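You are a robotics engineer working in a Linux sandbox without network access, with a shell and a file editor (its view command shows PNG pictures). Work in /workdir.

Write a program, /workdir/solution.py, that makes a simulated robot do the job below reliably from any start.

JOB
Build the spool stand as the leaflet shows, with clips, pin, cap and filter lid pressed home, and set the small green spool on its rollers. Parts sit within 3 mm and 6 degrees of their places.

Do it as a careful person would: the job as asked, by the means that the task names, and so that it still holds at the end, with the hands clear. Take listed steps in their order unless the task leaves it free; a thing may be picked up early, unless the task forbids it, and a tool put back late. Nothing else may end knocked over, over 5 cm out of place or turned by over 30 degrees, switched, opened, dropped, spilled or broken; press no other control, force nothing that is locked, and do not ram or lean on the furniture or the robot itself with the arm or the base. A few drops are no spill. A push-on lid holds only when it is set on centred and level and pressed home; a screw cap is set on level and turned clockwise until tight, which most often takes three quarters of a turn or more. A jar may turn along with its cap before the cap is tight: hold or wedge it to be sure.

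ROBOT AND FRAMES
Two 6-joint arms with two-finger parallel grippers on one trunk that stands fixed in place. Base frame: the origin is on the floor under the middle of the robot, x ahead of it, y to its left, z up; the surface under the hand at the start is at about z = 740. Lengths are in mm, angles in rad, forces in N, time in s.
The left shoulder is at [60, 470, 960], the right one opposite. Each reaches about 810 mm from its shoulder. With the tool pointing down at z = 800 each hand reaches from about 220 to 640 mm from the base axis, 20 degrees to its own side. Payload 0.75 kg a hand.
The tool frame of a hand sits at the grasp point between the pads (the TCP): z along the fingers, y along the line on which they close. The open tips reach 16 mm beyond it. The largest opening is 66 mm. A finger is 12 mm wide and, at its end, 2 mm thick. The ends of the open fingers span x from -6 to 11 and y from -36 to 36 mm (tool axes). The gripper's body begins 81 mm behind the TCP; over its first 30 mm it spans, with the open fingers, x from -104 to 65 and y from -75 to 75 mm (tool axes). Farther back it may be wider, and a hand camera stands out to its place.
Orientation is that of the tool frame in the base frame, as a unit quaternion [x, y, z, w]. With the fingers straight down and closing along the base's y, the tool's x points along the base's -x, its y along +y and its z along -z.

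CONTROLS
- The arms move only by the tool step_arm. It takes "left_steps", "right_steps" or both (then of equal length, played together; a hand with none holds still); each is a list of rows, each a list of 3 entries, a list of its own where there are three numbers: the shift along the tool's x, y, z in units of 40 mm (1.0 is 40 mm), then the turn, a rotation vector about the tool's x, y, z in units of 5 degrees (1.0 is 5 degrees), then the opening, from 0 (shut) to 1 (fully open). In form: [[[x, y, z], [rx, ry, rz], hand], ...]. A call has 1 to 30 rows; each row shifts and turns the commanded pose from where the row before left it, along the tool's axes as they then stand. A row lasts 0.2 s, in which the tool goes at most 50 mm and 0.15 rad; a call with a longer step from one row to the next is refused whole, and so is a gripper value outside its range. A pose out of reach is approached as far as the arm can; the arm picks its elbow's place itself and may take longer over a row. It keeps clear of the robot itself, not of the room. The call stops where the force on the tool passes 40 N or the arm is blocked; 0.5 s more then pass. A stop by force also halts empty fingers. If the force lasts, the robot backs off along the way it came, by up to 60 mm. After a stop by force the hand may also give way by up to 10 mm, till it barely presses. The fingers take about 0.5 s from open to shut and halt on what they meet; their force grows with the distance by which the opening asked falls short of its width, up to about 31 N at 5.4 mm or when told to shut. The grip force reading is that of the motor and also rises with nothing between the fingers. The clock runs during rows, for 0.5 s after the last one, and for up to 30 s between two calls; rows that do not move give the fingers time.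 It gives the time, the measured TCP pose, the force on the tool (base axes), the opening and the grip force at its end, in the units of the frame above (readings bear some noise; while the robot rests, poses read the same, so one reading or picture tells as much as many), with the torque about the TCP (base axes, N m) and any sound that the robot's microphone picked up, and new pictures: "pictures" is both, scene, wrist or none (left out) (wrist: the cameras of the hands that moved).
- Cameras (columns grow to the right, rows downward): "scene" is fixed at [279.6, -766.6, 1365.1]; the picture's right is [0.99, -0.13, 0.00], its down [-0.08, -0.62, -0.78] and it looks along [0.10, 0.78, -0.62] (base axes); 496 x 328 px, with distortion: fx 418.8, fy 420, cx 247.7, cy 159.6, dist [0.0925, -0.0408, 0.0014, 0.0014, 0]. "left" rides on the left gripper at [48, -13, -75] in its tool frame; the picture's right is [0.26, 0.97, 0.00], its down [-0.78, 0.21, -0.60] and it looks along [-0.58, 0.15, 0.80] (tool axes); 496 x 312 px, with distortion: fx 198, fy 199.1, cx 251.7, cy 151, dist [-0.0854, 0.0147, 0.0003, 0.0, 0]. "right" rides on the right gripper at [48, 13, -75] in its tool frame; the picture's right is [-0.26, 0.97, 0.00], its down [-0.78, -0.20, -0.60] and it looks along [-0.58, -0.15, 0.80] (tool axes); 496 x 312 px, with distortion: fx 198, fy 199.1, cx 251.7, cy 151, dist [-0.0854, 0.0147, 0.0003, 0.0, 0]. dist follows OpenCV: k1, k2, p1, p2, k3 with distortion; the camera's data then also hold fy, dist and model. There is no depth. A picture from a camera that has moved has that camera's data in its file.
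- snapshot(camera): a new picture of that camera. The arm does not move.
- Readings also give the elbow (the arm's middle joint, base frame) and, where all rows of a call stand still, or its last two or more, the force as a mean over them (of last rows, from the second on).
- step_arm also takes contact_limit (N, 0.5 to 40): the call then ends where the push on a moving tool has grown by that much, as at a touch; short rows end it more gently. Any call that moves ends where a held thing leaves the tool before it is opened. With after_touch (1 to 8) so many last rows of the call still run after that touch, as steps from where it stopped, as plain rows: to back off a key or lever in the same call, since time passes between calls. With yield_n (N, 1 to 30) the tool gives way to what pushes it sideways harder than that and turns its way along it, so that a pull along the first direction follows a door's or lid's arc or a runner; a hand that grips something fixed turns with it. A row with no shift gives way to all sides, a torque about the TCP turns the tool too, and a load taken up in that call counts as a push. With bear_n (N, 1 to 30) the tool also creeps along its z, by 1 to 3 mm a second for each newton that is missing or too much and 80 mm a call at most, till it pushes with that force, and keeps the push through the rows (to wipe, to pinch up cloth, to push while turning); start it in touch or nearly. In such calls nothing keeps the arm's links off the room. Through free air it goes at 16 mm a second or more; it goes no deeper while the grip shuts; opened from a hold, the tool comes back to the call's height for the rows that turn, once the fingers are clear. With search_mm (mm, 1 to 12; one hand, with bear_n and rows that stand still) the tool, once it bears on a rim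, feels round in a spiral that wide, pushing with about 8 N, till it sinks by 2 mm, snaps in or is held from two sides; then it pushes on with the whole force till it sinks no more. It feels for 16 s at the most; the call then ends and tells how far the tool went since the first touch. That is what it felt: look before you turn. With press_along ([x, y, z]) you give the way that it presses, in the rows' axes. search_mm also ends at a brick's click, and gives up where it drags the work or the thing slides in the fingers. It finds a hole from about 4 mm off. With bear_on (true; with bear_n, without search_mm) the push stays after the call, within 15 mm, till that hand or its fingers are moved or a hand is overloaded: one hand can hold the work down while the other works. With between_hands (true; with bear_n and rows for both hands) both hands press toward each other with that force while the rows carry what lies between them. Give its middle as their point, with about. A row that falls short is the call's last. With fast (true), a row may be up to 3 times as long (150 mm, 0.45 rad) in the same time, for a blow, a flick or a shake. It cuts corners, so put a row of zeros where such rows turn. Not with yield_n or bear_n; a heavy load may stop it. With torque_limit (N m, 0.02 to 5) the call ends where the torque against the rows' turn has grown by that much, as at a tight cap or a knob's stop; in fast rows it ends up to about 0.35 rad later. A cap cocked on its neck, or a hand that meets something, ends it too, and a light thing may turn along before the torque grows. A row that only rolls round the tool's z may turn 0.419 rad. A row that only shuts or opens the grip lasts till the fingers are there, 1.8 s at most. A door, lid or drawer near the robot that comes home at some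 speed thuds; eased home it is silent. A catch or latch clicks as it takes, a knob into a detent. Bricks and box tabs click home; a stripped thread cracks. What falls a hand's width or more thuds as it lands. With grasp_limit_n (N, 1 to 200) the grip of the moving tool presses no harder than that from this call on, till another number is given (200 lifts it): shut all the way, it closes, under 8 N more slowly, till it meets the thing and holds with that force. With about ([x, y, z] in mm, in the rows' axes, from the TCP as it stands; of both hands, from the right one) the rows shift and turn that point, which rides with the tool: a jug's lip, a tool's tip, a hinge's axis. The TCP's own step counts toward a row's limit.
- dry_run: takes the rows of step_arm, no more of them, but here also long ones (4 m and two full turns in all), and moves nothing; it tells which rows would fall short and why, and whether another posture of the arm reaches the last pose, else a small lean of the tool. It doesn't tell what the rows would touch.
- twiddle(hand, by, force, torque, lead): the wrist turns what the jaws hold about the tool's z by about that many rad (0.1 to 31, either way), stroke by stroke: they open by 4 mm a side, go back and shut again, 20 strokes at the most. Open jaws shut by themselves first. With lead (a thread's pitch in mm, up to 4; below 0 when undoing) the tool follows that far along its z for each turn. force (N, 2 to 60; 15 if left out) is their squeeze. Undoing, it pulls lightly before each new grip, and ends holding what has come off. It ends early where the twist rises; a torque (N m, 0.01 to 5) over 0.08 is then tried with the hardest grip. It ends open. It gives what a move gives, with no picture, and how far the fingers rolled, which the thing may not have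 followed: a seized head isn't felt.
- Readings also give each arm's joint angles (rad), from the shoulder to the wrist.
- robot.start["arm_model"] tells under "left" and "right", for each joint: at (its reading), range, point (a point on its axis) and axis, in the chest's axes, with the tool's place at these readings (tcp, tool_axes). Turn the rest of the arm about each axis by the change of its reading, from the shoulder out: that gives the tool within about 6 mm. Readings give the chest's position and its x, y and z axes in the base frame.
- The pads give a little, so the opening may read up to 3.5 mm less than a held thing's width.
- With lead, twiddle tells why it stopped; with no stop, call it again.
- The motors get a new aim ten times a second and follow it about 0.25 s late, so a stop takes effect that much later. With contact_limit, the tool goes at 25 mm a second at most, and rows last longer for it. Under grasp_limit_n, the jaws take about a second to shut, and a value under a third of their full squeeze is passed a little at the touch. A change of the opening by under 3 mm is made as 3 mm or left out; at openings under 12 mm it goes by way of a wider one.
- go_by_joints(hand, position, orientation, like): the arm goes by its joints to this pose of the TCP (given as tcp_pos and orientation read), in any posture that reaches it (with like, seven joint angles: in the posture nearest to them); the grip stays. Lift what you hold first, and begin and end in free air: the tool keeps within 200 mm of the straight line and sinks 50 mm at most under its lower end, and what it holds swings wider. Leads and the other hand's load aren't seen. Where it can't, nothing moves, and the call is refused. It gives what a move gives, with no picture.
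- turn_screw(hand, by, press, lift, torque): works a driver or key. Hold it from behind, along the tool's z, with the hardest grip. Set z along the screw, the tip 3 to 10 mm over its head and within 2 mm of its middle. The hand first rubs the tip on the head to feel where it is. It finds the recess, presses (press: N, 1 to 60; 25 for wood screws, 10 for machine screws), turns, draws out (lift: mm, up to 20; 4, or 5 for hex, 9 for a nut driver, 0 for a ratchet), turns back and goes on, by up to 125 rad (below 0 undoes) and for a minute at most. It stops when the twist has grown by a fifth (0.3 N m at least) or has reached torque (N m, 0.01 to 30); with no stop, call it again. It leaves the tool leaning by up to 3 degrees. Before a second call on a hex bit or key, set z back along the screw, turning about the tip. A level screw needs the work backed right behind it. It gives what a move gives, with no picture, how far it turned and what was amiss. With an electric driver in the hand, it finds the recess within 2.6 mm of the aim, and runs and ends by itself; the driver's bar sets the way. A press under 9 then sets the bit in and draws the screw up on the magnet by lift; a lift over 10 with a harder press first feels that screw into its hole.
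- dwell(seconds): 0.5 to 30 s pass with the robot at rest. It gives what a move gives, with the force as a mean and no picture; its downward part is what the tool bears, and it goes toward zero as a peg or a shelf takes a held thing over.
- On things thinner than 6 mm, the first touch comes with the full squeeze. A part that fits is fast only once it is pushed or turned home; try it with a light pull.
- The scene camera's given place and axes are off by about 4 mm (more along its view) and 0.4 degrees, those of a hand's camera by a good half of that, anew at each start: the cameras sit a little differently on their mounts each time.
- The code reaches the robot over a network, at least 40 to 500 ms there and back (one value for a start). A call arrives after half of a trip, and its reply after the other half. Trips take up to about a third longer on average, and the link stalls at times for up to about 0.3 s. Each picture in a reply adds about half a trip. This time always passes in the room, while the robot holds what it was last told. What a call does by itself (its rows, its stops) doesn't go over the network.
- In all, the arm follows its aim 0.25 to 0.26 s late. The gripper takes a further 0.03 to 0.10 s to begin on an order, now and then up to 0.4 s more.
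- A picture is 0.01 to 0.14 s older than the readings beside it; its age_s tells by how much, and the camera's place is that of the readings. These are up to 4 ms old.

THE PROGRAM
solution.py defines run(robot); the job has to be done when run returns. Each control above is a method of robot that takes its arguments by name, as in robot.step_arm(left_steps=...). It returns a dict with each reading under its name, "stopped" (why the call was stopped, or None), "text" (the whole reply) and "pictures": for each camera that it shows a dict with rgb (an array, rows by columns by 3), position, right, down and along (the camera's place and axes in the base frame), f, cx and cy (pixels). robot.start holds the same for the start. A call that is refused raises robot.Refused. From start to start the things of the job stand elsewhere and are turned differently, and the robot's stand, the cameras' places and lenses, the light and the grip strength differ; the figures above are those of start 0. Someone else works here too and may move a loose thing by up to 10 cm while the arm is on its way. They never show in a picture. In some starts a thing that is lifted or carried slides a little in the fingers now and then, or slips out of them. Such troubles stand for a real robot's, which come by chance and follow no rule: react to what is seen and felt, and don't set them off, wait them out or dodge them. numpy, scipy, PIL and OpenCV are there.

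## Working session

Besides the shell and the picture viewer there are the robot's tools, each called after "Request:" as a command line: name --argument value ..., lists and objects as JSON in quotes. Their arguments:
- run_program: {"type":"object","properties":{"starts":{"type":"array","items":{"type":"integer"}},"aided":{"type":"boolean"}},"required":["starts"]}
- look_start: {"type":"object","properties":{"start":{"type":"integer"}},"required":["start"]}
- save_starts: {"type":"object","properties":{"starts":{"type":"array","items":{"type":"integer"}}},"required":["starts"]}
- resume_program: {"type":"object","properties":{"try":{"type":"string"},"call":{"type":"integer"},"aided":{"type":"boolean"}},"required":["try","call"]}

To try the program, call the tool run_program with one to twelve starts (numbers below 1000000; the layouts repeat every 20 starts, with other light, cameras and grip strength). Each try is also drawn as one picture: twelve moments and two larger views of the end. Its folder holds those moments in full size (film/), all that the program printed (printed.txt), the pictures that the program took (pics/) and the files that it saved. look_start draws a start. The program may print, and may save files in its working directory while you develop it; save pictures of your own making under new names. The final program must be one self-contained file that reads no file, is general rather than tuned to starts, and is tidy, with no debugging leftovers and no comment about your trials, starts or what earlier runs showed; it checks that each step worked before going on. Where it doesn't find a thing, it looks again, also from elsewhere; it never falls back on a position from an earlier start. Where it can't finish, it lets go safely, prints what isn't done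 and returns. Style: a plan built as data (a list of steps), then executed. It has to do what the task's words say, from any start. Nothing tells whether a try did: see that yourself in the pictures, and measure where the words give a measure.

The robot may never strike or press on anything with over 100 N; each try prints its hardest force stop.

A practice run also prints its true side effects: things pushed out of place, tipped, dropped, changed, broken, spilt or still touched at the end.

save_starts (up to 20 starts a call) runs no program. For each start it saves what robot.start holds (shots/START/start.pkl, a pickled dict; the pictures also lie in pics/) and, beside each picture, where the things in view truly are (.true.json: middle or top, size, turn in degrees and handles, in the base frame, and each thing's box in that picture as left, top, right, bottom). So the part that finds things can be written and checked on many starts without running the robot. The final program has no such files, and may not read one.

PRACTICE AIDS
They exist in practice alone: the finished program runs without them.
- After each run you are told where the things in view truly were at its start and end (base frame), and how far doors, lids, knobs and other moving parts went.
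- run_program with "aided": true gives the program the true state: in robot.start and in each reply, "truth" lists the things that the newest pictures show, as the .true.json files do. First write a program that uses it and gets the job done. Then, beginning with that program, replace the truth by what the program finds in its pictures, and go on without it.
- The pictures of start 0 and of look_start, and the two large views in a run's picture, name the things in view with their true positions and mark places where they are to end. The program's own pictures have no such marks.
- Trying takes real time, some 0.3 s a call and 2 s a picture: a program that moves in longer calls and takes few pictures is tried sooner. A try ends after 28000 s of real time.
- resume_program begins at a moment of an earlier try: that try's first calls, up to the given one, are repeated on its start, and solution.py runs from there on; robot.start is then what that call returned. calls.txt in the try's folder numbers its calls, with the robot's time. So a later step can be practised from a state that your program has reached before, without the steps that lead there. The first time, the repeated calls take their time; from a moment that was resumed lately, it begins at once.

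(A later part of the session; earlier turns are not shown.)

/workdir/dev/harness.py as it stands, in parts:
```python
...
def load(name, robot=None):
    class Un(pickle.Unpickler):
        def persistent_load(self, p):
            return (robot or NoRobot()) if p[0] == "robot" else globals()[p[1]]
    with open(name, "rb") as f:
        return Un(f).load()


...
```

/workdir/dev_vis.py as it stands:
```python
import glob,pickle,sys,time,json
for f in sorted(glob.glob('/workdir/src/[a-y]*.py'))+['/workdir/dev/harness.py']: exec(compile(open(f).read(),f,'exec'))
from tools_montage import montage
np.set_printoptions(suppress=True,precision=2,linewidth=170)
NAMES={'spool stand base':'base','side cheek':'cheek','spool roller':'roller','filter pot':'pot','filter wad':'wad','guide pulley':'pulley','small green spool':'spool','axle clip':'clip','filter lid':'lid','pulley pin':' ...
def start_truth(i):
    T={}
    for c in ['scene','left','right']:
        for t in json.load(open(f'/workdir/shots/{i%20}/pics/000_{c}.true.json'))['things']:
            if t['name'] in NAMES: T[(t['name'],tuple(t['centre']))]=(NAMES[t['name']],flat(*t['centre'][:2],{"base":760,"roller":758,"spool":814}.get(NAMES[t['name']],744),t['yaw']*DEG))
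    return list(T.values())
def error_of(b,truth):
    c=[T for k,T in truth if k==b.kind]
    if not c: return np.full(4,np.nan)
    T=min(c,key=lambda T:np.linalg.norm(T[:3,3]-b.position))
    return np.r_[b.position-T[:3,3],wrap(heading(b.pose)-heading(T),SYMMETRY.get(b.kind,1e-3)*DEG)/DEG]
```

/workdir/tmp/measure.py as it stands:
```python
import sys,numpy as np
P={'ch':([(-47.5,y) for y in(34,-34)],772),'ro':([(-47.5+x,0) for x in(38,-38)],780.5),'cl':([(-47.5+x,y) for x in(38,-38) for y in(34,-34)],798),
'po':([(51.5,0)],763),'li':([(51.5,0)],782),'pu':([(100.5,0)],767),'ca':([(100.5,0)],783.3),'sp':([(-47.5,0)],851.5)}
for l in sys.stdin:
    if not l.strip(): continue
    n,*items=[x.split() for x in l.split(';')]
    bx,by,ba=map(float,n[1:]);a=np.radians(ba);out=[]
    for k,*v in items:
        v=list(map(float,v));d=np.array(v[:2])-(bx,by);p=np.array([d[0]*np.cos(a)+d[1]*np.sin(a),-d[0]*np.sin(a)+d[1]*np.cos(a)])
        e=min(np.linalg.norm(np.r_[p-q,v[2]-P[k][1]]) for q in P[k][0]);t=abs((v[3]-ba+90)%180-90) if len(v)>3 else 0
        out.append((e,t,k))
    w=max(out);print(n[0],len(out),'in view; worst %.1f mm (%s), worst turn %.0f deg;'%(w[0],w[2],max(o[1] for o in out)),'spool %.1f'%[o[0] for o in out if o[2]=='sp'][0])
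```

Request:
run_program --starts '[530,531,532,533,534,535,536,537,538,539,540,541]' --aided false

```text
start 530: the program ran to its end; ended at 665 s after 325 calls; force stops 0; side effects: none; picture: runs/070_start530/film.png
truly, at the start (base frame, mm): spool stand base middle [416.0, 19.0, 750.0], turned 26.0 degrees; side cheek middle [348.0, 370.0, 770.0], turned -95.0 degrees; spool roller middle [359.0, 280.0, 758.0], turned -95.0 degrees; side cheek middle [407.0, 364.0, 770.0], turned -95.0 degrees; spool roller middle [354.0, 225.0, 758.0], turned -95.0 degrees; filter pot middle [394.0, -228.0, 761.0], turned -77.0 degrees; filter wad middle [410.0, -296.0, 759.0], turned -77.0 degrees; guide pulley middle [483.0, -279.0, 751.0], turned -77.0 degrees; small green spool middle [487.0, 303.0, 814.0], turned -95.0 degrees; axle clip middle [320.0, -240.0, 756.0], turned -77.0 degrees; axle clip middle [333.0, -294.0, 756.0], turned -77.0 degrees; axle clip middle [345.0, -347.0, 756.0], turned -77.0 degrees; axle clip middle [358.0, -401.0, 756.0], turned -77.0 degrees; filter lid middle [428.0, -369.0, 752.0], turned -77.0 degrees; pulley pin middle [467.0, -211.0, 764.0], turned -77.0 degrees; pin cap middle [501.0, -352.0, 751.0], turned -77.0 degrees
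truly, at the end (base frame, mm): spool stand base middle [381.0, -23.0, 750.0], turned -25.0 degrees; side cheek middle [323.0, -34.0, 772.0], turned -25.0 degrees; spool roller middle [303.0, 12.0, 780.0], turned -25.0 degrees; spool roller middle [372.0, -19.0, 780.0], turned 156.0 degrees; filter pot middle [428.0, -45.0, 763.0], turned -48.0 degrees; guide pulley middle [472.0, -66.0, 767.0], turned -81.0 degrees; small green spool middle [338.0, -2.0, 851.0], turned -24.0 degrees; axle clip middle [358.0, -50.0, 798.0], turned 154.0 degrees; axle clip middle [289.0, -19.0, 798.0], turned -24.0 degrees; filter lid middle [428.0, -45.0, 782.0], turned -27.0 degrees; pin cap middle [472.0, -65.0, 784.0], turned -61.0 degrees; spool stand fittings tray middle [415.0, -306.0, 748.0], turned -76.0 degrees; spool stand parts tray middle [427.0, 308.0, 746.0], turned -96.0 degrees
The spool stand is built and the spool is on its rollers.

start 531: the program ran to its end; ended at 678 s after 291 calls; force stops 0; side effects: none; picture: runs/070_start531/film.png
truly, at the start (base frame, mm): spool stand base middle [473.0, 44.0, 750.0], turned -91.0 degrees; side cheek middle [366.0, 410.0, 770.0], turned -95.0 degrees; spool roller middle [378.0, 320.0, 758.0], turned -95.0 degrees; spool roller middle [374.0, 265.0, 758.0], turned -95.0 degrees; filter pot middle [446.0, -149.0, 761.0], turned -87.0 degrees; filter wad middle [450.0, -219.0, 759.0], turned -87.0 degrees; guide pulley middle [525.0, -215.0, 751.0], turned -87.0 degrees; small green spool middle [506.0, 345.0, 814.0], turned -95.0 degrees; axle clip middle [371.0, -148.0, 756.0], turned -87.0 degrees; axle clip middle [374.0, -203.0, 756.0], turned -87.0 degrees; axle clip middle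 [377.0, -258.0, 756.0], turned -87.0 degrees; axle clip middle [380.0, -313.0, 756.0], turned -87.0 degrees; filter lid middle [454.0, -294.0, 752.0], turned -87.0 degrees; pulley pin middle [521.0, -145.0, 764.0], turned -87.0 degrees; pin cap middle [529.0, -290.0, 751.0], turned -87.0 degrees; spool stand fittings tray middle [455.0, -229.0, 748.0], turned -87.0 degrees
truly, at the end (base frame, mm): spool stand base middle [355.0, 14.0, 750.0], turned -38.0 degrees; side cheek middle [297.0, 16.0, 772.0], turned -38.0 degrees; side cheek middle [339.0, 70.0, 772.0], turned 142.0 degrees; spool roller middle [348.0, 19.0, 780.0], turned 142.0 degrees; filter pot middle [397.0, -17.0, 763.0], turned -61.0 degrees; guide pulley middle [435.0, -47.0, 767.0], turned -126.0 degrees; small green spool middle [319.0, 44.0, 851.0], turned -38.0 degrees; axle clip middle [267.0, 39.0, 798.0], turned -37.0 degrees; axle clip middle [327.0, -7.0, 798.0], turned -38.0 degrees; filter lid middle [397.0, -17.0, 782.0], turned -57.0 degrees; pin cap middle [435.0, -47.0, 783.0], turned -62.0 degrees; spool stand parts tray middle [446.0, 348.0, 746.0], turned -95.0 degrees; spool stand fittings tray middle [453.0, -230.0, 748.0], turned -87.0 degrees
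The spool stand is built and the spool is on its rollers.

start 532: the program ran to its end; ended at 640 s after 323 calls; force stops 0; side effects: none; picture: runs/070_start532/film.png
truly, at the start (base frame, mm): spool stand base middle [341.0, -16.0, 750.0], turned -98.0 degrees; side cheek middle [348.0, 395.0, 770.0], turned -103.0 degrees; spool roller middle [347.0, 304.0, 758.0], turned -103.0 degrees; side cheek middle [406.0, 382.0, 770.0], turned -103.0 degrees; spool roller middle [335.0, 251.0, 758.0], turned -103.0 degrees; filter pot middle [424.0, -245.0, 761.0], turned -105.0 degrees; filter wad middle [406.0, -312.0, 759.0], turned -105.0 degrees; guide pulley middle [478.0, -332.0, 751.0], turned -105.0 degrees; small green spool middle [477.0, 311.0, 814.0], turned -103.0 degrees; axle clip middle [353.0, -220.0, 756.0], turned -105.0 degrees; axle clip middle [339.0, -273.0, 756.0], turned -105.0 degrees; axle clip middle [324.0, -327.0, 756.0], turned -105.0 degrees; axle clip middle [310.0, -380.0, 756.0], turned -105.0 degrees; filter lid middle [387.0, -385.0, 752.0], turned -105.0 degrees; pulley pin middle [497.0, -264.0, 764.0], turned -105.0 degrees; pin cap middle [459.0, -404.0, 751.0], turned -105.0 degrees
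truly, at the end (base frame, mm): spool stand base middle [378.0, -20.0, 750.0], turned -41.0 degrees; side cheek middle [320.0, -14.0, 772.0], turned -42.0 degrees; spool roller middle [314.0, 37.0, 780.0], turned -42.0 degrees; side cheek middle [365.0, 37.0, 772.0], turned 138.0 degrees; spool roller middle [372.0, -14.0, 780.0], turned 139.0 degrees; filter pot middle [416.0, -54.0, 763.0], turned -86.0 degrees; guide pulley middle [453.0, -87.0, 767.0], turned -126.0 degrees; small green spool middle [343.0, 11.0, 851.0], turned -41.0 degrees; axle clip middle [336.0, 62.0, 798.0], turned 138.0 degrees; axle clip middle [393.0, 12.0, 798.0], turned 138.0 degrees; axle clip middle [292.0, 11.0, 798.0], turned -42.0 degrees; axle clip middle [348.0, -39.0, 798.0], turned -42.0 degrees; filter lid middle [416.0, -54.0, 782.0], turned -59.0 degrees; pin cap middle [453.0, -86.0, 783.0], turned -65.0 degrees; spool stand fittings tray middle [406.0, -325.0, 748.0], turned -105.0 degrees; spool stand parts tray middle [419.0, 323.0, 746.0], turned -103.0 degrees
The spool stand is built and the spool is on its rollers.

start 533: the program ran to its end; ended at 662 s after 353 calls; force stops 0; side effects: none; picture: runs/070_start533/film.png
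truly, at the start (base frame, mm): spool stand base middle [405.0, -4.0, 750.0], turned -166.0 degrees; side cheek middle [320.0, 395.0, 770.0], turned -94.0 degrees; spool roller middle [333.0, 305.0, 758.0], turned -94.0 degrees; side cheek middle [380.0, 390.0, 770.0], turned -94.0 degrees; spool roller middle [329.0, 250.0, 758.0], turned -94.0 degrees; filter pot middle [420.0, -167.0, 761.0], turned -94.0 degrees; filter wad middle [415.0, -236.0, 759.0], turned -94.0 degrees; guide pulley middle [490.0, -242.0, 751.0], turned -94.0 degrees; small green spool middle [461.0, 331.0, 814.0], turned -94.0 degrees; axle clip middle [346.0, -156.0, 756.0], turned -94.0 degrees; axle clip middle [342.0, -211.0, 756.0], turned -94.0 degrees; axle clip middle [338.0, -266.0, 756.0], turned -94.0 degrees; axle clip middle [333.0, -321.0, 756.0], turned -94.0 degrees; filter lid middle [409.0, -311.0, 752.0], turned -94.0 degrees; pulley pin middle [495.0, -172.0, 764.0], turned -94.0 degrees; pin cap middle [484.0, -317.0, 751.0], turned -94.0 degrees
truly, at the end (base frame, mm): spool stand base middle [380.0, -13.0, 750.0], turned -28.0 degrees; side cheek middle [322.0, -21.0, 772.0], turned -28.0 degrees; filter pot middle [426.0, -37.0, 763.0], turned -80.0 degrees; guide pulley middle [469.0, -60.0, 767.0], turned -98.0 degrees; small green spool middle [338.0, 10.0, 851.0], turned -28.0 degrees; axle clip middle [356.0, -39.0, 798.0], turned 152.0 degrees; axle clip middle [289.0, -4.0, 798.0], turned -27.0 degrees; filter lid middle [426.0, -37.0, 782.0], turned -55.0 degrees; pin cap middle [469.0, -59.0, 783.0], turned -61.0 degrees; spool stand parts tray middle [401.0, 335.0, 746.0], turned -94.0 degrees; spool stand fittings tray middle [418.0, -248.0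, 748.0], turned -93.0 degrees
wad in the pot, attempt 1: the part is no longer there
The spool stand is built and the spool is on its rollers.

start 534: the program ran to its end; ended at 693 s after 319 calls; force stops 0; side effects: none; picture: runs/070_start534/film.png
truly, at the start (base frame, mm): spool stand base middle [344.0, 90.0, 750.0], turned 96.0 degrees; side cheek middle [329.0, 452.0, 770.0], turned -89.0 degrees; spool roller middle [351.0, 364.0, 758.0], turned -89.0 degrees; side cheek middle [389.0, 454.0, 770.0], turned -89.0 degrees; spool roller middle [352.0, 309.0, 758.0], turned -89.0 degrees; filter pot middle [400.0, -157.0, 761.0], turned -87.0 degrees; filter wad middle [404.0, -227.0, 759.0], turned -87.0 degrees; guide pulley middle [479.0, -222.0, 751.0], turned -87.0 degrees; small green spool middle [475.0, 402.0, 814.0], turned -89.0 degrees; axle clip middle [325.0, -156.0, 756.0], turned -87.0 degrees; axle clip middle [328.0, -211.0, 756.0], turned -87.0 degrees; axle clip middle [332.0, -266.0, 756.0], turned -87.0 degrees; axle clip middle [335.0, -321.0, 756.0], turned -87.0 degrees; filter lid middle [409.0, -302.0, 752.0], turned -87.0 degrees; pulley pin middle [475.0, -152.0, 764.0], turned -87.0 degrees; pin cap middle [484.0, -297.0, 751.0], turned -87.0 degrees
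truly, at the end (base frame, mm): spool stand base middle [376.0, -18.0, 750.0], turned -16.0 degrees; side cheek middle [320.0, -38.0, 772.0], turned -16.0 degrees; spool roller middle [366.0, -15.0, 780.0], turned 164.0 degrees; filter pot middle [426.0, -32.0, 763.0], turned -82.0 degrees; guide pulley middle [472.0, -45.0, 767.0], turned 59.0 degrees; small green spool middle [329.0, -5.0, 851.0], turned -16.0 degrees; axle clip middle [357.0, -48.0, 798.0], turned 164.0 degrees; axle clip middle [284.0, -28.0, 798.0], turned 163.0 degrees; filter lid middle [426.0, -32.0, 782.0], turned -61.0 degrees; pin cap middle [473.0, -45.0, 783.0], turned -64.0 degrees; spool stand parts tray middle [415.0, 399.0, 746.0], turned -89.0 degrees; spool stand fittings tray middle [408.0, -236.0, 748.0], turned -86.0 degrees; spool stand leaflet middle [704.0, 216.0, 873.0], turned -76.0 degrees
roller in its notches, attempt 1: the part is not as it was
The spool stand is built and the spool is on its rollers.

start 535: the program ran to its end; ended at 685 s after 327 calls; force stops 0; side effects: none; picture: runs/070_start535/film.png
truly, at the start (base frame, mm): spool stand base middle [466.0, 52.0, 750.0], turned -74.0 degrees; side cheek middle [360.0, 396.0, 770.0], turned -95.0 degrees; spool roller middle [373.0, 305.0, 758.0], turned -95.0 degrees; side cheek middle [420.0, 391.0, 770.0], turned -95.0 degrees; spool roller middle [368.0, 251.0, 758.0], turned -95.0 degrees; filter pot middle [479.0, -203.0, 761.0], turned -106.0 degrees; filter wad middle [459.0, -270.0, 759.0], turned -106.0 degrees; guide pulley middle [531.0, -291.0, 751.0], turned -106.0 degrees; small green spool middle [500.0, 330.0, 814.0], turned -95.0 degrees; axle clip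 middle [408.0, -177.0, 756.0], turned -106.0 degrees; axle clip middle [393.0, -230.0, 756.0], turned -106.0 degrees; axle clip middle [378.0, -283.0, 756.0], turned -106.0 degrees; axle clip middle [362.0, -336.0, 756.0], turned -106.0 degrees; filter lid middle [439.0, -342.0, 752.0], turned -106.0 degrees; pulley pin middle [551.0, -223.0, 764.0], turned -106.0 degrees; pin cap middle [511.0, -363.0, 751.0], turned -106.0 degrees
truly, at the end (base frame, mm): spool stand base middle [394.0, -32.0, 750.0], turned -41.0 degrees; side cheek middle [335.0, -27.0, 772.0], turned -41.0 degrees; spool roller middle [329.0, 24.0, 780.0], turned -41.0 degrees; side cheek middle [380.0, 24.0, 772.0], turned 139.0 degrees; spool roller middle [386.0, -27.0, 780.0], turned 139.0 degrees; filter pot middle [433.0, -66.0, 763.0], turned -94.0 degrees; guide pulley middle [470.0, -98.0, 767.0], turned -165.0 degrees; small green spool middle [357.0, -2.0, 851.0], turned -41.0 degrees; axle clip middle [408.0, 0.0, 798.0], turned 139.0 degrees; axle clip middle [307.0, -2.0, 798.0], turned -41.0 degrees; axle clip middle [364.0, -52.0, 798.0], turned -41.0 degrees; axle clip middle [351.0, 49.0, 798.0], turned -41.0 degrees; filter lid middle [433.0, -66.0, 782.0], turned -96.0 degrees; pin cap middle [470.0, -98.0, 783.0], turned -115.0 degrees; spool stand parts tray middle [441.0, 335.0, 746.0], turned -95.0 degrees; spool stand fittings tray middle [461.0, -283.0, 748.0], turned -106.0 degrees
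spool on the rollers, attempt 1: the part sits off its middle
The spool stand is built and the spool is on its rollers.

start 536: the program ran to its end; ended at 633 s after 332 calls; force stops 0; side effects: none; picture: runs/070_start536/film.png
truly, at the start (base frame, mm): spool stand base middle [484.0, 33.0, 750.0], turned 47.0 degrees; side cheek middle [364.0, 355.0, 770.0], turned -74.0 degrees; spool roller middle [409.0, 275.0, 758.0], turned -74.0 degrees; side cheek middle [422.0, 372.0, 770.0], turned -74.0 degrees; spool roller middle [424.0, 223.0, 758.0], turned -74.0 degrees; filter pot middle [455.0, -168.0, 761.0], turned -88.0 degrees; filter wad middle [458.0, -238.0, 759.0], turned -88.0 degrees; guide pulley middle [533.0, -235.0, 751.0], turned -88.0 degrees; small green spool middle [518.0, 345.0, 814.0], turned -74.0 degrees; axle clip middle [380.0, -167.0, 756.0], turned -88.0 degrees; axle clip middle [382.0, -222.0, 756.0], turned -88.0 degrees; axle clip middle [384.0, -277.0, 756.0], turned -88.0 degrees; axle clip middle [387.0, -331.0, 756.0], turned -88.0 degrees; filter lid middle [461.0, -313.0, 752.0], turned -88.0 degrees; pulley pin middle [530.0, -165.0, 764.0], turned -88.0 degrees; pin cap middle [536.0, -310.0, 751.0], turned -88.0 degrees
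truly, at the end (base frame, mm): spool stand base middle [403.0, -21.0, 750.0], turned -26.0 degrees; side cheek middle [345.0, -31.0, 772.0], turned -26.0 degrees; spool roller middle [394.0, -17.0, 780.0], turned 154.0 degrees; filter pot middle [450.0, -43.0, 763.0], turned -62.0 degrees; guide pulley middle [493.0, -64.0, 767.0], turned 28.0 degrees; small green spool middle [360.0, 1.0, 851.0], turned -26.0 degrees; axle clip middle [379.0, -47.0, 798.0], turned 154.0 degrees; axle clip middle [311.0, -14.0, 798.0], turned 154.0 degrees; filter lid middle [450.0, -43.0, 782.0], turned -65.0 degrees; pin cap middle [494.0, -65.0, 783.0], turned -92.0 degrees; spool stand parts tray middle [461.0, 327.0, 746.0], turned -73.0 degrees; spool stand fittings tray middle [461.0, -249.0, 748.0], turned -87.0 degrees
clip over an axle, attempt 1: the part is not as it was
The spool stand is built and the spool is on its rollers.

start 537: the program ran to its end; ended at 614 s after 302 calls; force stops 0; side effects: none; picture: runs/070_start537/film.png
truly, at the start (base frame, mm): spool stand base middle [396.0, 18.0, 750.0], turned -140.0 degrees; side cheek middle [321.0, 359.0, 770.0], turned -80.0 degrees; spool roller middle [356.0, 274.0, 758.0], turned -80.0 degrees; side cheek middle [381.0, 369.0, 770.0], turned -80.0 degrees; spool roller middle [366.0, 220.0, 758.0], turned -80.0 degrees; filter pot middle [425.0, -254.0, 761.0], turned -102.0 degrees; filter wad middle [409.0, -322.0, 759.0], turned -102.0 degrees; guide pulley middle [483.0, -338.0, 751.0], turned -102.0 degrees; small green spool middle [473.0, 331.0, 814.0], turned -80.0 degrees; axle clip middle [352.0, -233.0, 756.0], turned -102.0 degrees; axle clip middle [341.0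, -286.0, 756.0], turned -102.0 degrees; axle clip middle [329.0, -340.0, 756.0], turned -102.0 degrees; axle clip middle [317.0, -394.0, 756.0], turned -102.0 degrees; filter lid middle [393.0, -395.0, 752.0], turned -102.0 degrees; pulley pin middle [498.0, -270.0, 764.0], turned -102.0 degrees; pin cap middle [466.0, -412.0, 751.0], turned -102.0 degrees
truly, at the end (base frame, mm): spool stand base middle [326.0, -43.0, 750.0], turned -111.0 degrees; side cheek middle [375.0, -11.0, 772.0], turned -111.0 degrees; side cheek middle [312.0, 14.0, 772.0], turned 69.0 degrees; spool roller middle [330.0, -35.0, 780.0], turned -111.0 degrees; guide pulley middle [289.0, -136.0, 767.0], turned -75.0 degrees; small green spool middle [343.0, 1.0, 851.0], turned -111.0 degrees; axle clip middle [326.0, 49.0, 798.0], turned -111.0 degrees; axle clip middle [361.0, -46.0, 798.0], turned -112.0 degrees; axle clip middle [298.0, -22.0, 798.0], turned -113.0 degrees; pin cap middle [290.0, -137.0, 783.0], turned -58.0 degrees; spool stand fittings tray middle [410.0, -334.0, 748.0], turned -102.0 degrees; spool stand parts tray middle [414.0, 320.0, 746.0], turned -80.0 degrees
wad in the pot, attempt 1: the part is not as it was
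The spool stand is built and the spool is on its rollers.

start 538: the program ran to its end; ended at 770 s after 366 calls; force stops 0; side effects: none; picture: runs/070_start538/film.png
truly, at the start (base frame, mm): spool stand base middle [429.0, -9.0, 750.0], turned -52.0 degrees; side cheek middle [363.0, 339.0, 770.0], turned -85.0 degrees; spool roller middle [391.0, 252.0, 758.0], turned -85.0 degrees; side cheek middle [423.0, 345.0, 770.0], turned -85.0 degrees; spool roller middle [396.0, 198.0, 758.0], turned -85.0 degrees; filter pot middle [475.0, -221.0, 761.0], turned -88.0 degrees; filter wad middle [477.0, -291.0, 759.0], turned -88.0 degrees; guide pulley middle [552.0, -288.0, 751.0], turned -88.0 degrees; small green spool middle [512.0, 299.0, 814.0], turned -85.0 degrees; axle clip middle [399.0, -219.0, 756.0], turned -88.0 degrees; axle clip middle [401.0, -274.0, 756.0], turned -88.0 degrees; axle clip middle [403.0, -329.0, 756.0], turned -88.0 degrees; axle clip middle [405.0, -384.0, 756.0], turned -88.0 degrees; filter lid middle [480.0, -366.0, 752.0], turned -88.0 degrees; pulley pin middle [549.0, -218.0, 764.0], turned -88.0 degrees; pin cap middle [555.0, -363.0, 751.0], turned -88.0 degrees
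truly, at the end (base frame, mm): spool stand base middle [351.0, -51.0, 750.0], turned -88.0 degrees; side cheek middle [383.0, -2.0, 772.0], turned -88.0 degrees; spool roller middle [346.0, 34.0, 780.0], turned 93.0 degrees; side cheek middle [315.0, -5.0, 772.0], turned 93.0 degrees; spool roller middle [350.0, -42.0, 780.0], turned -87.0 degrees; filter pot middle [354.0, -103.0, 763.0], turned -70.0 degrees; guide pulley middle [355.0, -152.0, 767.0], turned -96.0 degrees; small green spool middle [350.0, -4.0, 851.0], turned -87.0 degrees; axle clip middle [381.0, 36.0, 798.0], turned 92.0 degrees; axle clip middle [313.0, 33.0, 798.0], turned -87.0 degrees; axle clip middle [384.0, -40.0, 798.0], turned -88.0 degrees; axle clip middle [316.0, -43.0, 798.0], turned -87.0 degrees; filter lid middle [354.0, -103.0, 782.0], turned -54.0 degrees; pin cap middle [355.0, -152.0, 783.0], turned -90.0 degrees; spool stand parts tray middle [453.0, 292.0, 746.0], turned -85.0 degrees; spool stand fittings tray middle [481.0, -302.0, 748.0], turned -88.0 degrees
spool on the rollers, attempt 1: the part sits off its middle
The spool stand is built and the spool is on its rollers.

start 539: the program ran to its end; ended at 630 s after 354 calls; force stops 0; side effects: none; picture: runs/070_start539/film.png
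truly, at the start (base frame, mm): spool stand base middle [333.0, 90.0, 750.0], turned 81.0 degrees; side cheek middle [310.0, 447.0, 770.0], turned -90.0 degrees; spool roller middle [329.0, 358.0, 758.0], turned -90.0 degrees; side cheek middle [370.0, 447.0, 770.0], turned -90.0 degrees; spool roller middle [329.0, 303.0, 758.0], turned -90.0 degrees; filter pot middle [432.0, -132.0, 761.0], turned -92.0 degrees; filter wad middle [429.0, -202.0, 759.0], turned -92.0 degrees; guide pulley middle [504.0, -205.0, 751.0], turned -92.0 degrees; small green spool middle [455.0, 393.0, 814.0], turned -90.0 degrees; axle clip middle [357.0, -124.0, 756.0], turned -92.0 degrees; axle clip middle [355.0, -179.0, 756.0], turned -92.0 degrees; axle clip middle [353.0, -234.0, 756.0], turned -92.0 degrees; axle clip middle [350.0, -289.0, 756.0], turned -92.0 degrees; filter lid middle [426.0, -277.0, 752.0], turned -92.0 degrees; pulley pin middle [507.0, -135.0, 764.0], turned -92.0 degrees; pin cap middle [501.0, -280.0, 751.0], turned -92.0 degrees
truly, at the end (base frame, mm): spool stand base middle [366.0, -30.0, 750.0], turned -1.0 degrees; side cheek middle [318.0, -63.0, 772.0], turned 179.0 degrees; spool roller middle [280.0, -29.0, 780.0], turned -1.0 degrees; side cheek middle [319.0, 5.0, 772.0], turned 179.0 degrees; spool roller middle [357.0, -30.0, 780.0], turned 179.0 degrees; filter pot middle [418.0, -31.0, 763.0], turned -76.0 degrees; guide pulley middle [467.0, -31.0, 767.0], turned -73.0 degrees; small green spool middle [319.0, -29.0, 851.0], turned -1.0 degrees; axle clip middle [357.0, 4.0, 798.0], turned 178.0 degrees; axle clip middle [281.0, 5.0, 798.0], turned 179.0 degrees; axle clip middle [356.0, -64.0, 798.0], turned 179.0 degrees;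 filter lid middle [418.0, -31.0, 782.0], turned -66.0 degrees; pin cap middle [467.0, -32.0, 783.0], turned -73.0 degrees; spool stand parts tray middle [395.0, 393.0, 746.0], turned -91.0 degrees; spool stand fittings tray middle [432.0, -214.0, 748.0], turned -92.0 degrees; spool stand leaflet middle [666.0, 232.0, 873.0], turned -90.0 degrees
wad in the pot, attempt 1: the part is not as it was
wad in the pot, attempt 2: the part is not as it was
spool on the rollers, attempt 1: the part stands proud of its place
The spool stand is built and the spool is on its rollers.

start 540: the program ran to its end; ended at 687 s after 296 calls; force stops 0; side effects: none; picture: runs/070_start540/film.png
truly, at the start (base frame, mm): spool stand base middle [432.0, 56.0, 750.0], turned 91.0 degrees; side cheek middle [369.0, 394.0, 770.0], turned -84.0 degrees; spool roller middle [399.0, 308.0, 758.0], turned -84.0 degrees; side cheek middle [429.0, 400.0, 770.0], turned -84.0 degrees; spool roller middle [405.0, 253.0, 758.0], turned -84.0 degrees; filter pot middle [434.0, -185.0, 761.0], turned -75.0 degrees; filter wad middle [452.0, -253.0, 759.0], turned -75.0 degrees; guide pulley middle [524.0, -234.0, 751.0], turned -75.0 degrees; small green spool middle [519.0, 357.0, 814.0], turned -84.0 degrees; axle clip middle [360.0, -199.0, 756.0], turned -75.0 degrees; axle clip middle [374.0, -252.0, 756.0], turned -75.0 degrees; axle clip middle [388.0, -305.0, 756.0], turned -75.0 degrees; axle clip middle [402.0, -358.0, 756.0], turned -75.0 degrees; filter lid middle [471.0, -325.0, 752.0], turned -75.0 degrees; pulley pin middle [507.0, -166.0, 764.0], turned -75.0 degrees; pin cap middle [543.0, -306.0, 751.0], turned -75.0 degrees
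truly, at the end (base frame, mm): spool stand base middle [412.0, -22.0, 750.0], turned -26.0 degrees; side cheek middle [354.0, -32.0, 772.0], turned -26.0 degrees; side cheek middle [384.0, 29.0, 772.0], turned 154.0 degrees; spool roller middle [403.0, -19.0, 780.0], turned 154.0 degrees; filter pot middle [457.0, -44.0, 763.0], turned -63.0 degrees; guide pulley middle [502.0, -65.0, 767.0], turned 91.0 degrees; small green spool middle [369.0, -1.0, 851.0], turned -25.0 degrees; axle clip middle [389.0, -49.0, 798.0], turned 154.0 degrees; axle clip middle [320.0, -16.0, 798.0], turned 154.0 degrees; filter lid middle [457.0, -44.0, 782.0], turned -23.0 degrees; pin cap middle [503.0, -65.0, 783.0], turned -36.0 degrees; spool stand parts tray middle [460.0, 350.0, 746.0], turned -84.0 degrees; spool stand fittings tray middle [455.0, -263.0, 748.0], turned -75.0 degrees
pulley on the pin, attempt 1: the part is not as it was
The spool stand is built and the spool is on its rollers.

start 541: the program ran to its end; ended at 616 s after 319 calls; force stops 0; side effects: none; picture: runs/070_start541/film.png
truly, at the start (base frame, mm): spool stand base middle [476.0, 100.0, 750.0], turned -74.0 degrees; side cheek middle [331.0, 474.0, 770.0], turned -85.0 degrees; spool roller middle [359.0, 387.0, 758.0], turned -85.0 degrees; side cheek middle [391.0, 479.0, 770.0], turned -85.0 degrees; spool roller middle [364.0, 332.0, 758.0], turned -85.0 degrees; filter pot middle [389.0, -148.0, 761.0], turned -75.0 degrees; filter wad middle [407.0, -215.0, 759.0], turned -75.0 degrees; guide pulley middle [480.0, -195.0, 751.0], turned -75.0 degrees; small green spool middle [481.0, 434.0, 814.0], turned -85.0 degrees; axle clip middle [315.0, -163.0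, 756.0], turned -75.0 degrees; axle clip middle [330.0, -216.0, 756.0], turned -75.0 degrees; axle clip middle [344.0, -269.0, 756.0], turned -75.0 degrees; axle clip middle [359.0, -322.0, 756.0], turned -75.0 degrees; filter lid middle [427.0, -287.0, 752.0], turned -75.0 degrees; pulley pin middle [461.0, -128.0, 764.0], turned -75.0 degrees; pin cap middle [500.0, -267.0, 751.0], turned -75.0 degrees
truly, at the end (base frame, mm): spool stand base middle [375.0, 14.0, 750.0], turned -23.0 degrees; side cheek middle [318.0, 1.0, 772.0], turned -23.0 degrees; spool roller middle [296.0, 48.0, 780.0], turned -23.0 degrees; filter pot middle [423.0, -5.0, 763.0], turned -59.0 degrees; guide pulley middle [468.0, -25.0, 767.0], turned -97.0 degrees; small green spool middle [332.0, 35.0, 851.0], turned -23.0 degrees; axle clip middle [353.0, -13.0, 798.0], turned 157.0 degrees; axle clip middle [283.0, 16.0, 798.0], turned 156.0 degrees; filter lid middle [423.0, -5.0, 782.0], turned -43.0 degrees; pin cap middle [467.0, -25.0, 784.0], turned -42.0 degrees; spool stand parts tray middle [421.0, 427.0, 746.0], turned -85.0 degrees; spool stand fittings tray middle [411.0, -226.0, 748.0], turned -74.0 degrees
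The spool stand is built and the spool is on its rollers.
```

```bash
cd /workdir && cp solution.py old/final_070.py && python3 tmp/measure.py <<'EOF'
530 381 -23 -25;ch 323 -34 772 -25;ro 303 12 780 -25;ro 372 -19 780 156;po 428 -45 763;pu 472 -66 767;sp 338 -2 851 -24;cl 358 -50 798 154;cl 289 -19 798 -24;li 428 -45 782;ca 472 -65 784
531 355 14 -38;ch 297 16 772 -38;ch 339 70 772 142;ro 348 19 780 142;po 397 -17 763;pu 435 -47 767;sp 319 44 851 -38;cl 267 39 798 -37;cl 327 -7 798 -38;li 397 -17 782;ca 435 -47 783
532 378 -20 -41;ch 320 -14 772 -42;ro 314 37 780 -42;ch 365 37 772 138;ro 372 -14 780 139;po 416 -54 763;pu 453 -87 767;sp 343 11 851 -41;cl 336 62 798 138;cl 393 12 798 138;cl 292 11 798 -42;cl 348 -39 798 -42;li 416 -54 782;ca 453 -86 783
533 380 -13 -28;ch 322 -21 772 -28;po 426 -37 763;pu 469 -60 767;sp 338 10 851 -28;cl 356 -39 798 152;cl 289 -4 798 -27;li 426 -37 782;ca 469 -59 783
534 376 -18 -16;ch 320 -38 772 -16;ro 366 -15 780 164;po 426 -32 763;pu 472 -45 767;sp 329 -5 851 -16;cl 357 -48 798 164;cl 284 -28 798 163;li 426 -32 782;ca 473 -45 783
535 394 -32 -41;ch 335 -27 772 -41;ro 329 24 780 -41;ch 380 24 772 139;ro 386 -27 780 139;po 433 -66 763;pu 470 -98 767;sp 357 -2 851 -41;cl 408 0 798 139;cl 307 -2 798 -41;cl 364 -52 798 -41;cl 351 49 798 -41;li 433 -66 782;ca 470 -98 783
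536 403 -21 -26;ch 345 -31 772 -26;ro 394 -17 780 154;po 450 -43 763;pu 493 -64 767;sp 360 1 851 -26;cl 379 -47 798 154;cl 311 -14 798 154;li 450 -43 782;ca 494 -65 783
537 326 -43 -111;ch 375 -11 772 -111;ch 312 14 772 69;ro 330 -35 780 -111;pu 289 -136 767;sp 343 1 851 -111;cl 326 49 798 -111;cl 361 -46 798 -112;cl 298 -22 798 -113;ca 290 -137 783
538 351 -51 -88;ch 383 -2 772 -88;ro 346 34 780 93;ch 315 -5 772 93;ro 350 -42 780 -87;po 354 -103 763;pu 355 -152 767;sp 350 -4 851 -87;cl 381 36 798 92;cl 313 33 798 -87;cl 384 -40 798 -88;cl 316 -43 798 -87;li 354 -103 782;ca 355 -152 783
539 366 -30 -1;ch 318 -63 772 179;ro 280 -29 780 -1;ch 319 5 772 179;ro 357 -30 780 179;po 418 -31 763;pu 467 -31 767;sp 319 -29 851 -1;cl 357 4 798 178;cl 281 5 798 179;cl 356 -64 798 179;li 418 -31 782;ca 467 -32 783
540 412 -22 -26;ch 354 -32 772 -26;ch 384 29 772 154;ro 403 -19 780 154;po 457 -44 763;pu 502 -65 767;sp 369 -1 851 -25;cl 389 -49 798 154;cl 320 -16 798 154;li 457 -44 782;ca 503 -65 783
541 375 14 -23;ch 318 1 772 -23;ro 296 48 780 -23;po 423 -5 763;pu 468 -25 767;sp 332 35 851 -23;cl 353 -13 798 157;cl 283 16 798 156;li 423 -5 782;ca 467 -25 784
EOF
```

```text
530 10 in view; worst 1.3 mm (ro), worst turn 1 deg; spool 1.1
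531 10 in view; worst 1.7 mm (sp), worst turn 1 deg; spool 1.7
532 13 in view; worst 1.4 mm (pu), worst turn 1 deg; spool 1.0
533 8 in view; worst 1.2 mm (ca), worst turn 1 deg; spool 0.9
534 9 in view; worst 1.4 mm (sp), worst turn 1 deg; spool 1.4
535 13 in view; worst 1.7 mm (sp), worst turn 0 deg; spool 1.7
536 9 in view; worst 1.3 mm (sp), worst turn 0 deg; spool 1.3
537 9 in view; worst 1.3 mm (pu), worst turn 2 deg; spool 0.6
538 13 in view; worst 2.1 mm (ro), worst turn 1 deg; spool 1.0
539 12 in view; worst 0.9 mm (pu), worst turn 1 deg; spool 0.7
540 10 in view; worst 1.4 mm (po), worst turn 1 deg; spool 0.6
541 9 in view; worst 2.6 mm (sp), worst turn 1 deg; spool 2.6
```

View /workdir/runs/070_start537/film.png

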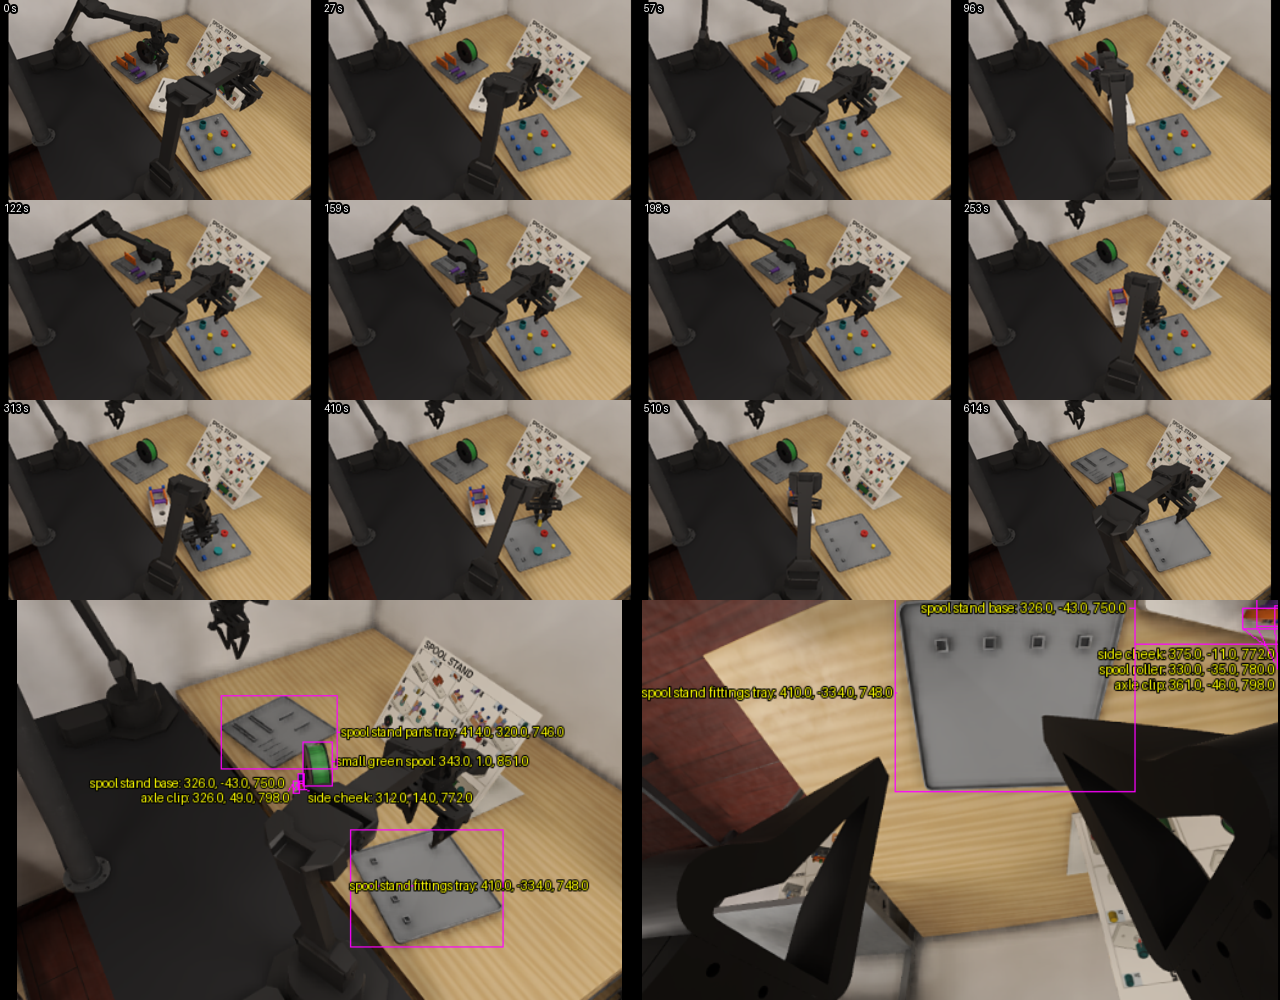

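```bash
cd /workdir && cat tmp/reach.py; echo ------; cat tmp/moved.py; echo -----; python3 -c "
import pickle
L=pickle.load(open('tmp/layouts.pkl','rb'))
print(type(L),len(L))
x=L[0] if not isinstance(L,dict) else list(L.items())[0]
print(x)
"; ls shots | head -30; nproc; cat dev/harness.py | head -80
```

```text
exec(open('dev_vis.py').read())
from scipy.spatial import ConvexHull
SH={'L':np.array([60,470.]),'R':np.array([60,-470.])}
REACH=590
def lean(side,p,dirs):
    d=p-SH[side];best=np.full(len(p),60.)
    for u in dirs:
        if u is None: u=unit(d)
        for l in np.arange(45,-1,-1.5):
            okk=np.linalg.norm(d-200*np.sin(l*DEG)*u,axis=1)<REACH
            best=np.where(okk,np.minimum(best,l),best)
    return best
for i in range(20):
    B=start_truth(i);base=[T for k,T in B if k=='base'][0];trays=[T for k,T in B if k=='tray']
    cor=lambda T,a,b:carry(T,[[a,b,0],[a,-b,0],[-a,b,0],[-a,-b,0]])[:,:2]
    H=ConvexHull(np.vstack([cor(T,125,125) for T in trays]+[cor(base,122,50)])).equations
    G=np.array(np.meshgrid(np.arange(300,520,8.),np.arange(-150,200,8.),np.arange(0,360,10)*DEG)).reshape(3,-1).T
    ux=np.c_[np.cos(G[:,2]),np.sin(G[:,2])];uy=ux[:,::-1]*(-1,1);at=lambda a,b:G[:,:2]+a*ux+b*uy
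    ok=np.ones(len(G),bool)
    for a in np.linspace(-120,120,9):
        for b in (-48,0,48):
            p=at(a,b);ok&=(p@H[:,:2].T+H[:,2]<12).all(1)&(p[:,0]<560)
            for T in trays: ok&=np.abs(carry(inverse(T),np.c_[p,0*p[:,0]])[:,:2]).max(1)>125+12
    G=G[ok];ux=ux[ok];uy=uy[ok]
    ch=np.max([lean('L',at(-47.5,s*34),[ux,-ux]) for s in (1,-1)],0)
    ro=np.max([lean('L',at(-47.5+s*38,0),[None]) for s in (1,-1)],0)
    cl=np.max([lean('R',at(-47.5+s*38,t*34),[ux,-ux,uy,-uy]) for s in (1,-1) for t in (1,-1)],0)
    po=lean('R',at(51.5,0),[None]);pi=lean('R',at(100.5,0),[None]);sp=lean('L',at(-47.5,0),[ux,-ux])
    c1=np.max([ch,ro,cl,po,pi],0);k=np.argmin(c1+0.05*(ch+ro+cl+po+pi))
    c2=np.max([cl,po,pi,sp*0.4],0);j=np.argmin(c2+0.05*(cl+po+pi))
    f=lambda k:'(%3.0f %4.0f %3.0f) ch %2.0f ro %2.0f cl %2.0f pot %2.0f pin %2.0f sp %2.0f'%(*G[k,:2],G[k,2]/DEG,ch[k],ro[k],cl[k],po[k],pi[k],sp[k])
    print(i,'base (%3.0f %4.0f %4.0f)'%(*base[:2,3],heading(base)/DEG),'| one',f(k),'| B',f(j))
------
import pickle,sys,glob,re,numpy as np
for d in sorted(sum([glob.glob(f'/workdir/runs/{a}*/') for a in sys.argv[1:]],[])):
    try:R=pickle.load(open(d+'replies.pkl','rb'))
    except Exception as e: continue
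    steps={int(l.split()[0]):l.split()[2] for l in open(d+'printed.txt') if ' == ' in l}
    slid=[int(l.split()[0]) for l in open(d+'printed.txt') if ' slid ' in l]
    last={};out=[];names=set()
    for c,name,k,r in [(0,'',{},R[0])]+R[1:]:
        for t in r.get('truth') or []:
            n=t['name'];names.add(n)
            if 'tray' in n or 'base' in n or n=='small green spool' or 'leaflet' in n:
                key=n+('L' if t['centre'][1]>0 else 'R')*('tray' in n)
                p=np.array(t['centre'])
                if key in last and np.linalg.norm(p-last[key][1])>6 and not('base' in n and any(last[key][0]<=s<=c for s in slid)) and not('green' in n and abs(p[2]-814)+abs(last[key][1][2]-814)>3):
                    st=[v for s,v in steps.items() if s<c][-1:]
                    out.append(f"{key[-9:]} {last[key][0]}-{c}{st} d{(p-last[key][1])[:2]} {t['yaw']-last[key][2]:.0f}deg")
                last[key]=c,p,t['yaw']
    print(d[14:-1],' | '.join(out))
print(names)
-----
<class 'dict'> 20
(12, {'spool stand base': {'name': 'spool stand base', 'centre': [341.0, -16.0, 750.0], 'size': [245.0, 100.0, 20.0], 'yaw': -98.0, 'tilt': 0, 'foot_top_z': [740.0, 760.0]}, 'side cheek': {'name': 'side cheek', 'centre': [348.0, 395.0, 770.0], 'size': [99.0, 8.0, 52.0], 'yaw': -103.0, 'tilt': 0, 'foot_top_z': [744.0, 796.0]}, 'spool roller': {'name': 'spool roller', 'centre': [347.0, 304.0, 758.0], 'size': [28.0, 28.0, 80.0], 'yaw': -103.0, 'tilt': 90, 'foot_top_z': [743.0, 773.0]}, 'filter pot': {'name': 'filter pot', 'centre': [424.0, -245.0, 761.0], 'size': [30.0, 30.0, 34.0], 'yaw': -105.0, 'tilt': 0, 'foot_top_z': [744.0, 778.0]}, 'filter wad': {'name': 'filter wad', 'centre': [406.0, -312.0, 759.0], 'size': [22.0, 22.0, 30.0], 'yaw': -105.0, 'tilt': 0, 'foot_top_z': [744.0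, 774.0]}, 'guide pulley': {'name': 'guide pulley', 'centre': [478.0, -332.0, 751.0], 'size': [32.0, 32.0, 14.0], 'yaw': -105.0, 'tilt': 0, 'foot_top_z': [744.0, 758.0]}, 'small green spool': {'name': 'small green spool', 'centre': [477.0, 311.0, 814.0], 'size': [140.0, 45.0, 140.0], 'yaw': -103.0, 'tilt': 1, 'foot_top_z': [742.0, 886.0]}, 'axle clip': {'name': 'axle clip', 'centre': [353.0, -220.0, 756.0], 'size': [18.0, 14.0, 24.0], 'yaw': -105.0, 'tilt': 0, 'foot_top_z': [744.0, 768.0]}, 'filter lid': {'name': 'filter lid', 'centre': [387.0, -385.0, 752.0], 'size': [36.0, 36.0, 16.0], 'yaw': -105.0, 'tilt': 0, 'foot_top_z': [744.0, 760.0]}, 'pulley pin': {'name': 'pulley pin', 'centre': [497.0, -264.0, 764.0], 'size': [8.0, 8.0, 40.0], 'yaw': -105.0, 'tilt': 0, 'foot_top_z': [744.0, 784.0]}, 'pin cap': {'name': 'pin cap', 'centre': [459.0, -404.0, 751.0], 'size': [16.0, 16.0, 15.0], 'yaw': -105.0, 'tilt': 0, 'foot_top_z': [744.0, 759.0]}, 'spool stand parts tray': {'name': 'spool stand parts tray', 'centre': [418.0, 323.0, 746.0], 'size': [250.0, 250.0, 12.0], 'yaw': -103.0, 'tilt': 0, 'foot_top_z': [740.0, 752.0]}, 'spool stand fittings tray': {'name': 'spool stand fittings tray', 'centre': [408.0, -323.0, 748.0], 'size': [250.0, 250.0, 16.0], 'yaw': -105.0, 'tilt': 0, 'foot_top_z': [740.0, 756.0]}})
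0
1
10
11
12
13
14
15
16
17
18
19
2
3
4
5
6
7
8
9
2


# ================================================================ DEV HARNESS
import io, pickle, time, traceback, os
np.set_printoptions(suppress=True, precision=1, linewidth=170)


TAPS = []
REPLIES = []


class Tap:
    def __init__(self, robot, calls=0):
        self._robot, self.calls, self.pics, self.last = robot, calls, 0, robot.start
        TAPS[:] = [self]

    def __getattr__(self, name):
        f = getattr(self._robot, name)
        if name not in ("step_arm", "dwell", "go_by_joints", "snapshot", "dry_run", "twiddle"):
            return f

        def call(*a, **k):
            self.calls += 1
            r = f(*a, **k)
            self.last = r
            REPLIES.append((self.calls, name, k, r))
            self.pics += len(r.get("pictures") or {})
            return r
        return call


class Pk(pickle.Pickler):
    def persistent_id(self, o):
        if isinstance(o, Tap) or type(o).__name__ == 'NoRobot':
            return ("robot", "")
        if isinstance(o, type) and globals().get(o.__name__) is o and o.__module__ == __name__:
            return ("cls", o.__name__)
        return None


class NoRobot:
    calls = 0


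def dump(obj, name):
    with open(name, "wb") as f:
        Pk(f, 4).dump(obj)


def load(name, robot=None):
    class Un(pickle.Unpickler):
        def persistent_load(self, p):
            return (robot or NoRobot()) if p[0] == "robot" else globals()[p[1]]
    with open(name, "rb") as f:
        return Un(f).load()


def _view_state(v):
    d = dict(v.__dict__)
    d["light"] = np.float16(d["light"])
    return d


def _view_restore(v, d):
    v.__dict__.update(d)
    v.light = np.float32(v.light)


View.__getstate__, View.__setstate__ = _view_state, _view_restore
Hand.__getstate__ = lambda h: {**h.__dict__, "reply": {k: v for k, v in h.reply.items() if k != "pictures"}}


def draw(hand, sightings, scale=2, hidden=True):
    v = hand.view
    im = (np.clip(v.light, 0, 1) ** (1 / 2.4) * 255).astype(np.uint8)[..., ::-1].copy()
    im = cv2.resize(im, None, fx=scale, fy=scale, interpolation=cv2.INTER_CUBIC)
    for b, e in sightings:
        T = inverse(hand.camera.pose) @ b.pose
        px = v.project(carry(T, e.points))
        good = (np.abs(e.misses(v, T)[0]) < 1) & (e.strength > 0.1) if e.strength is not None else np.ones(len(px), bool)
```

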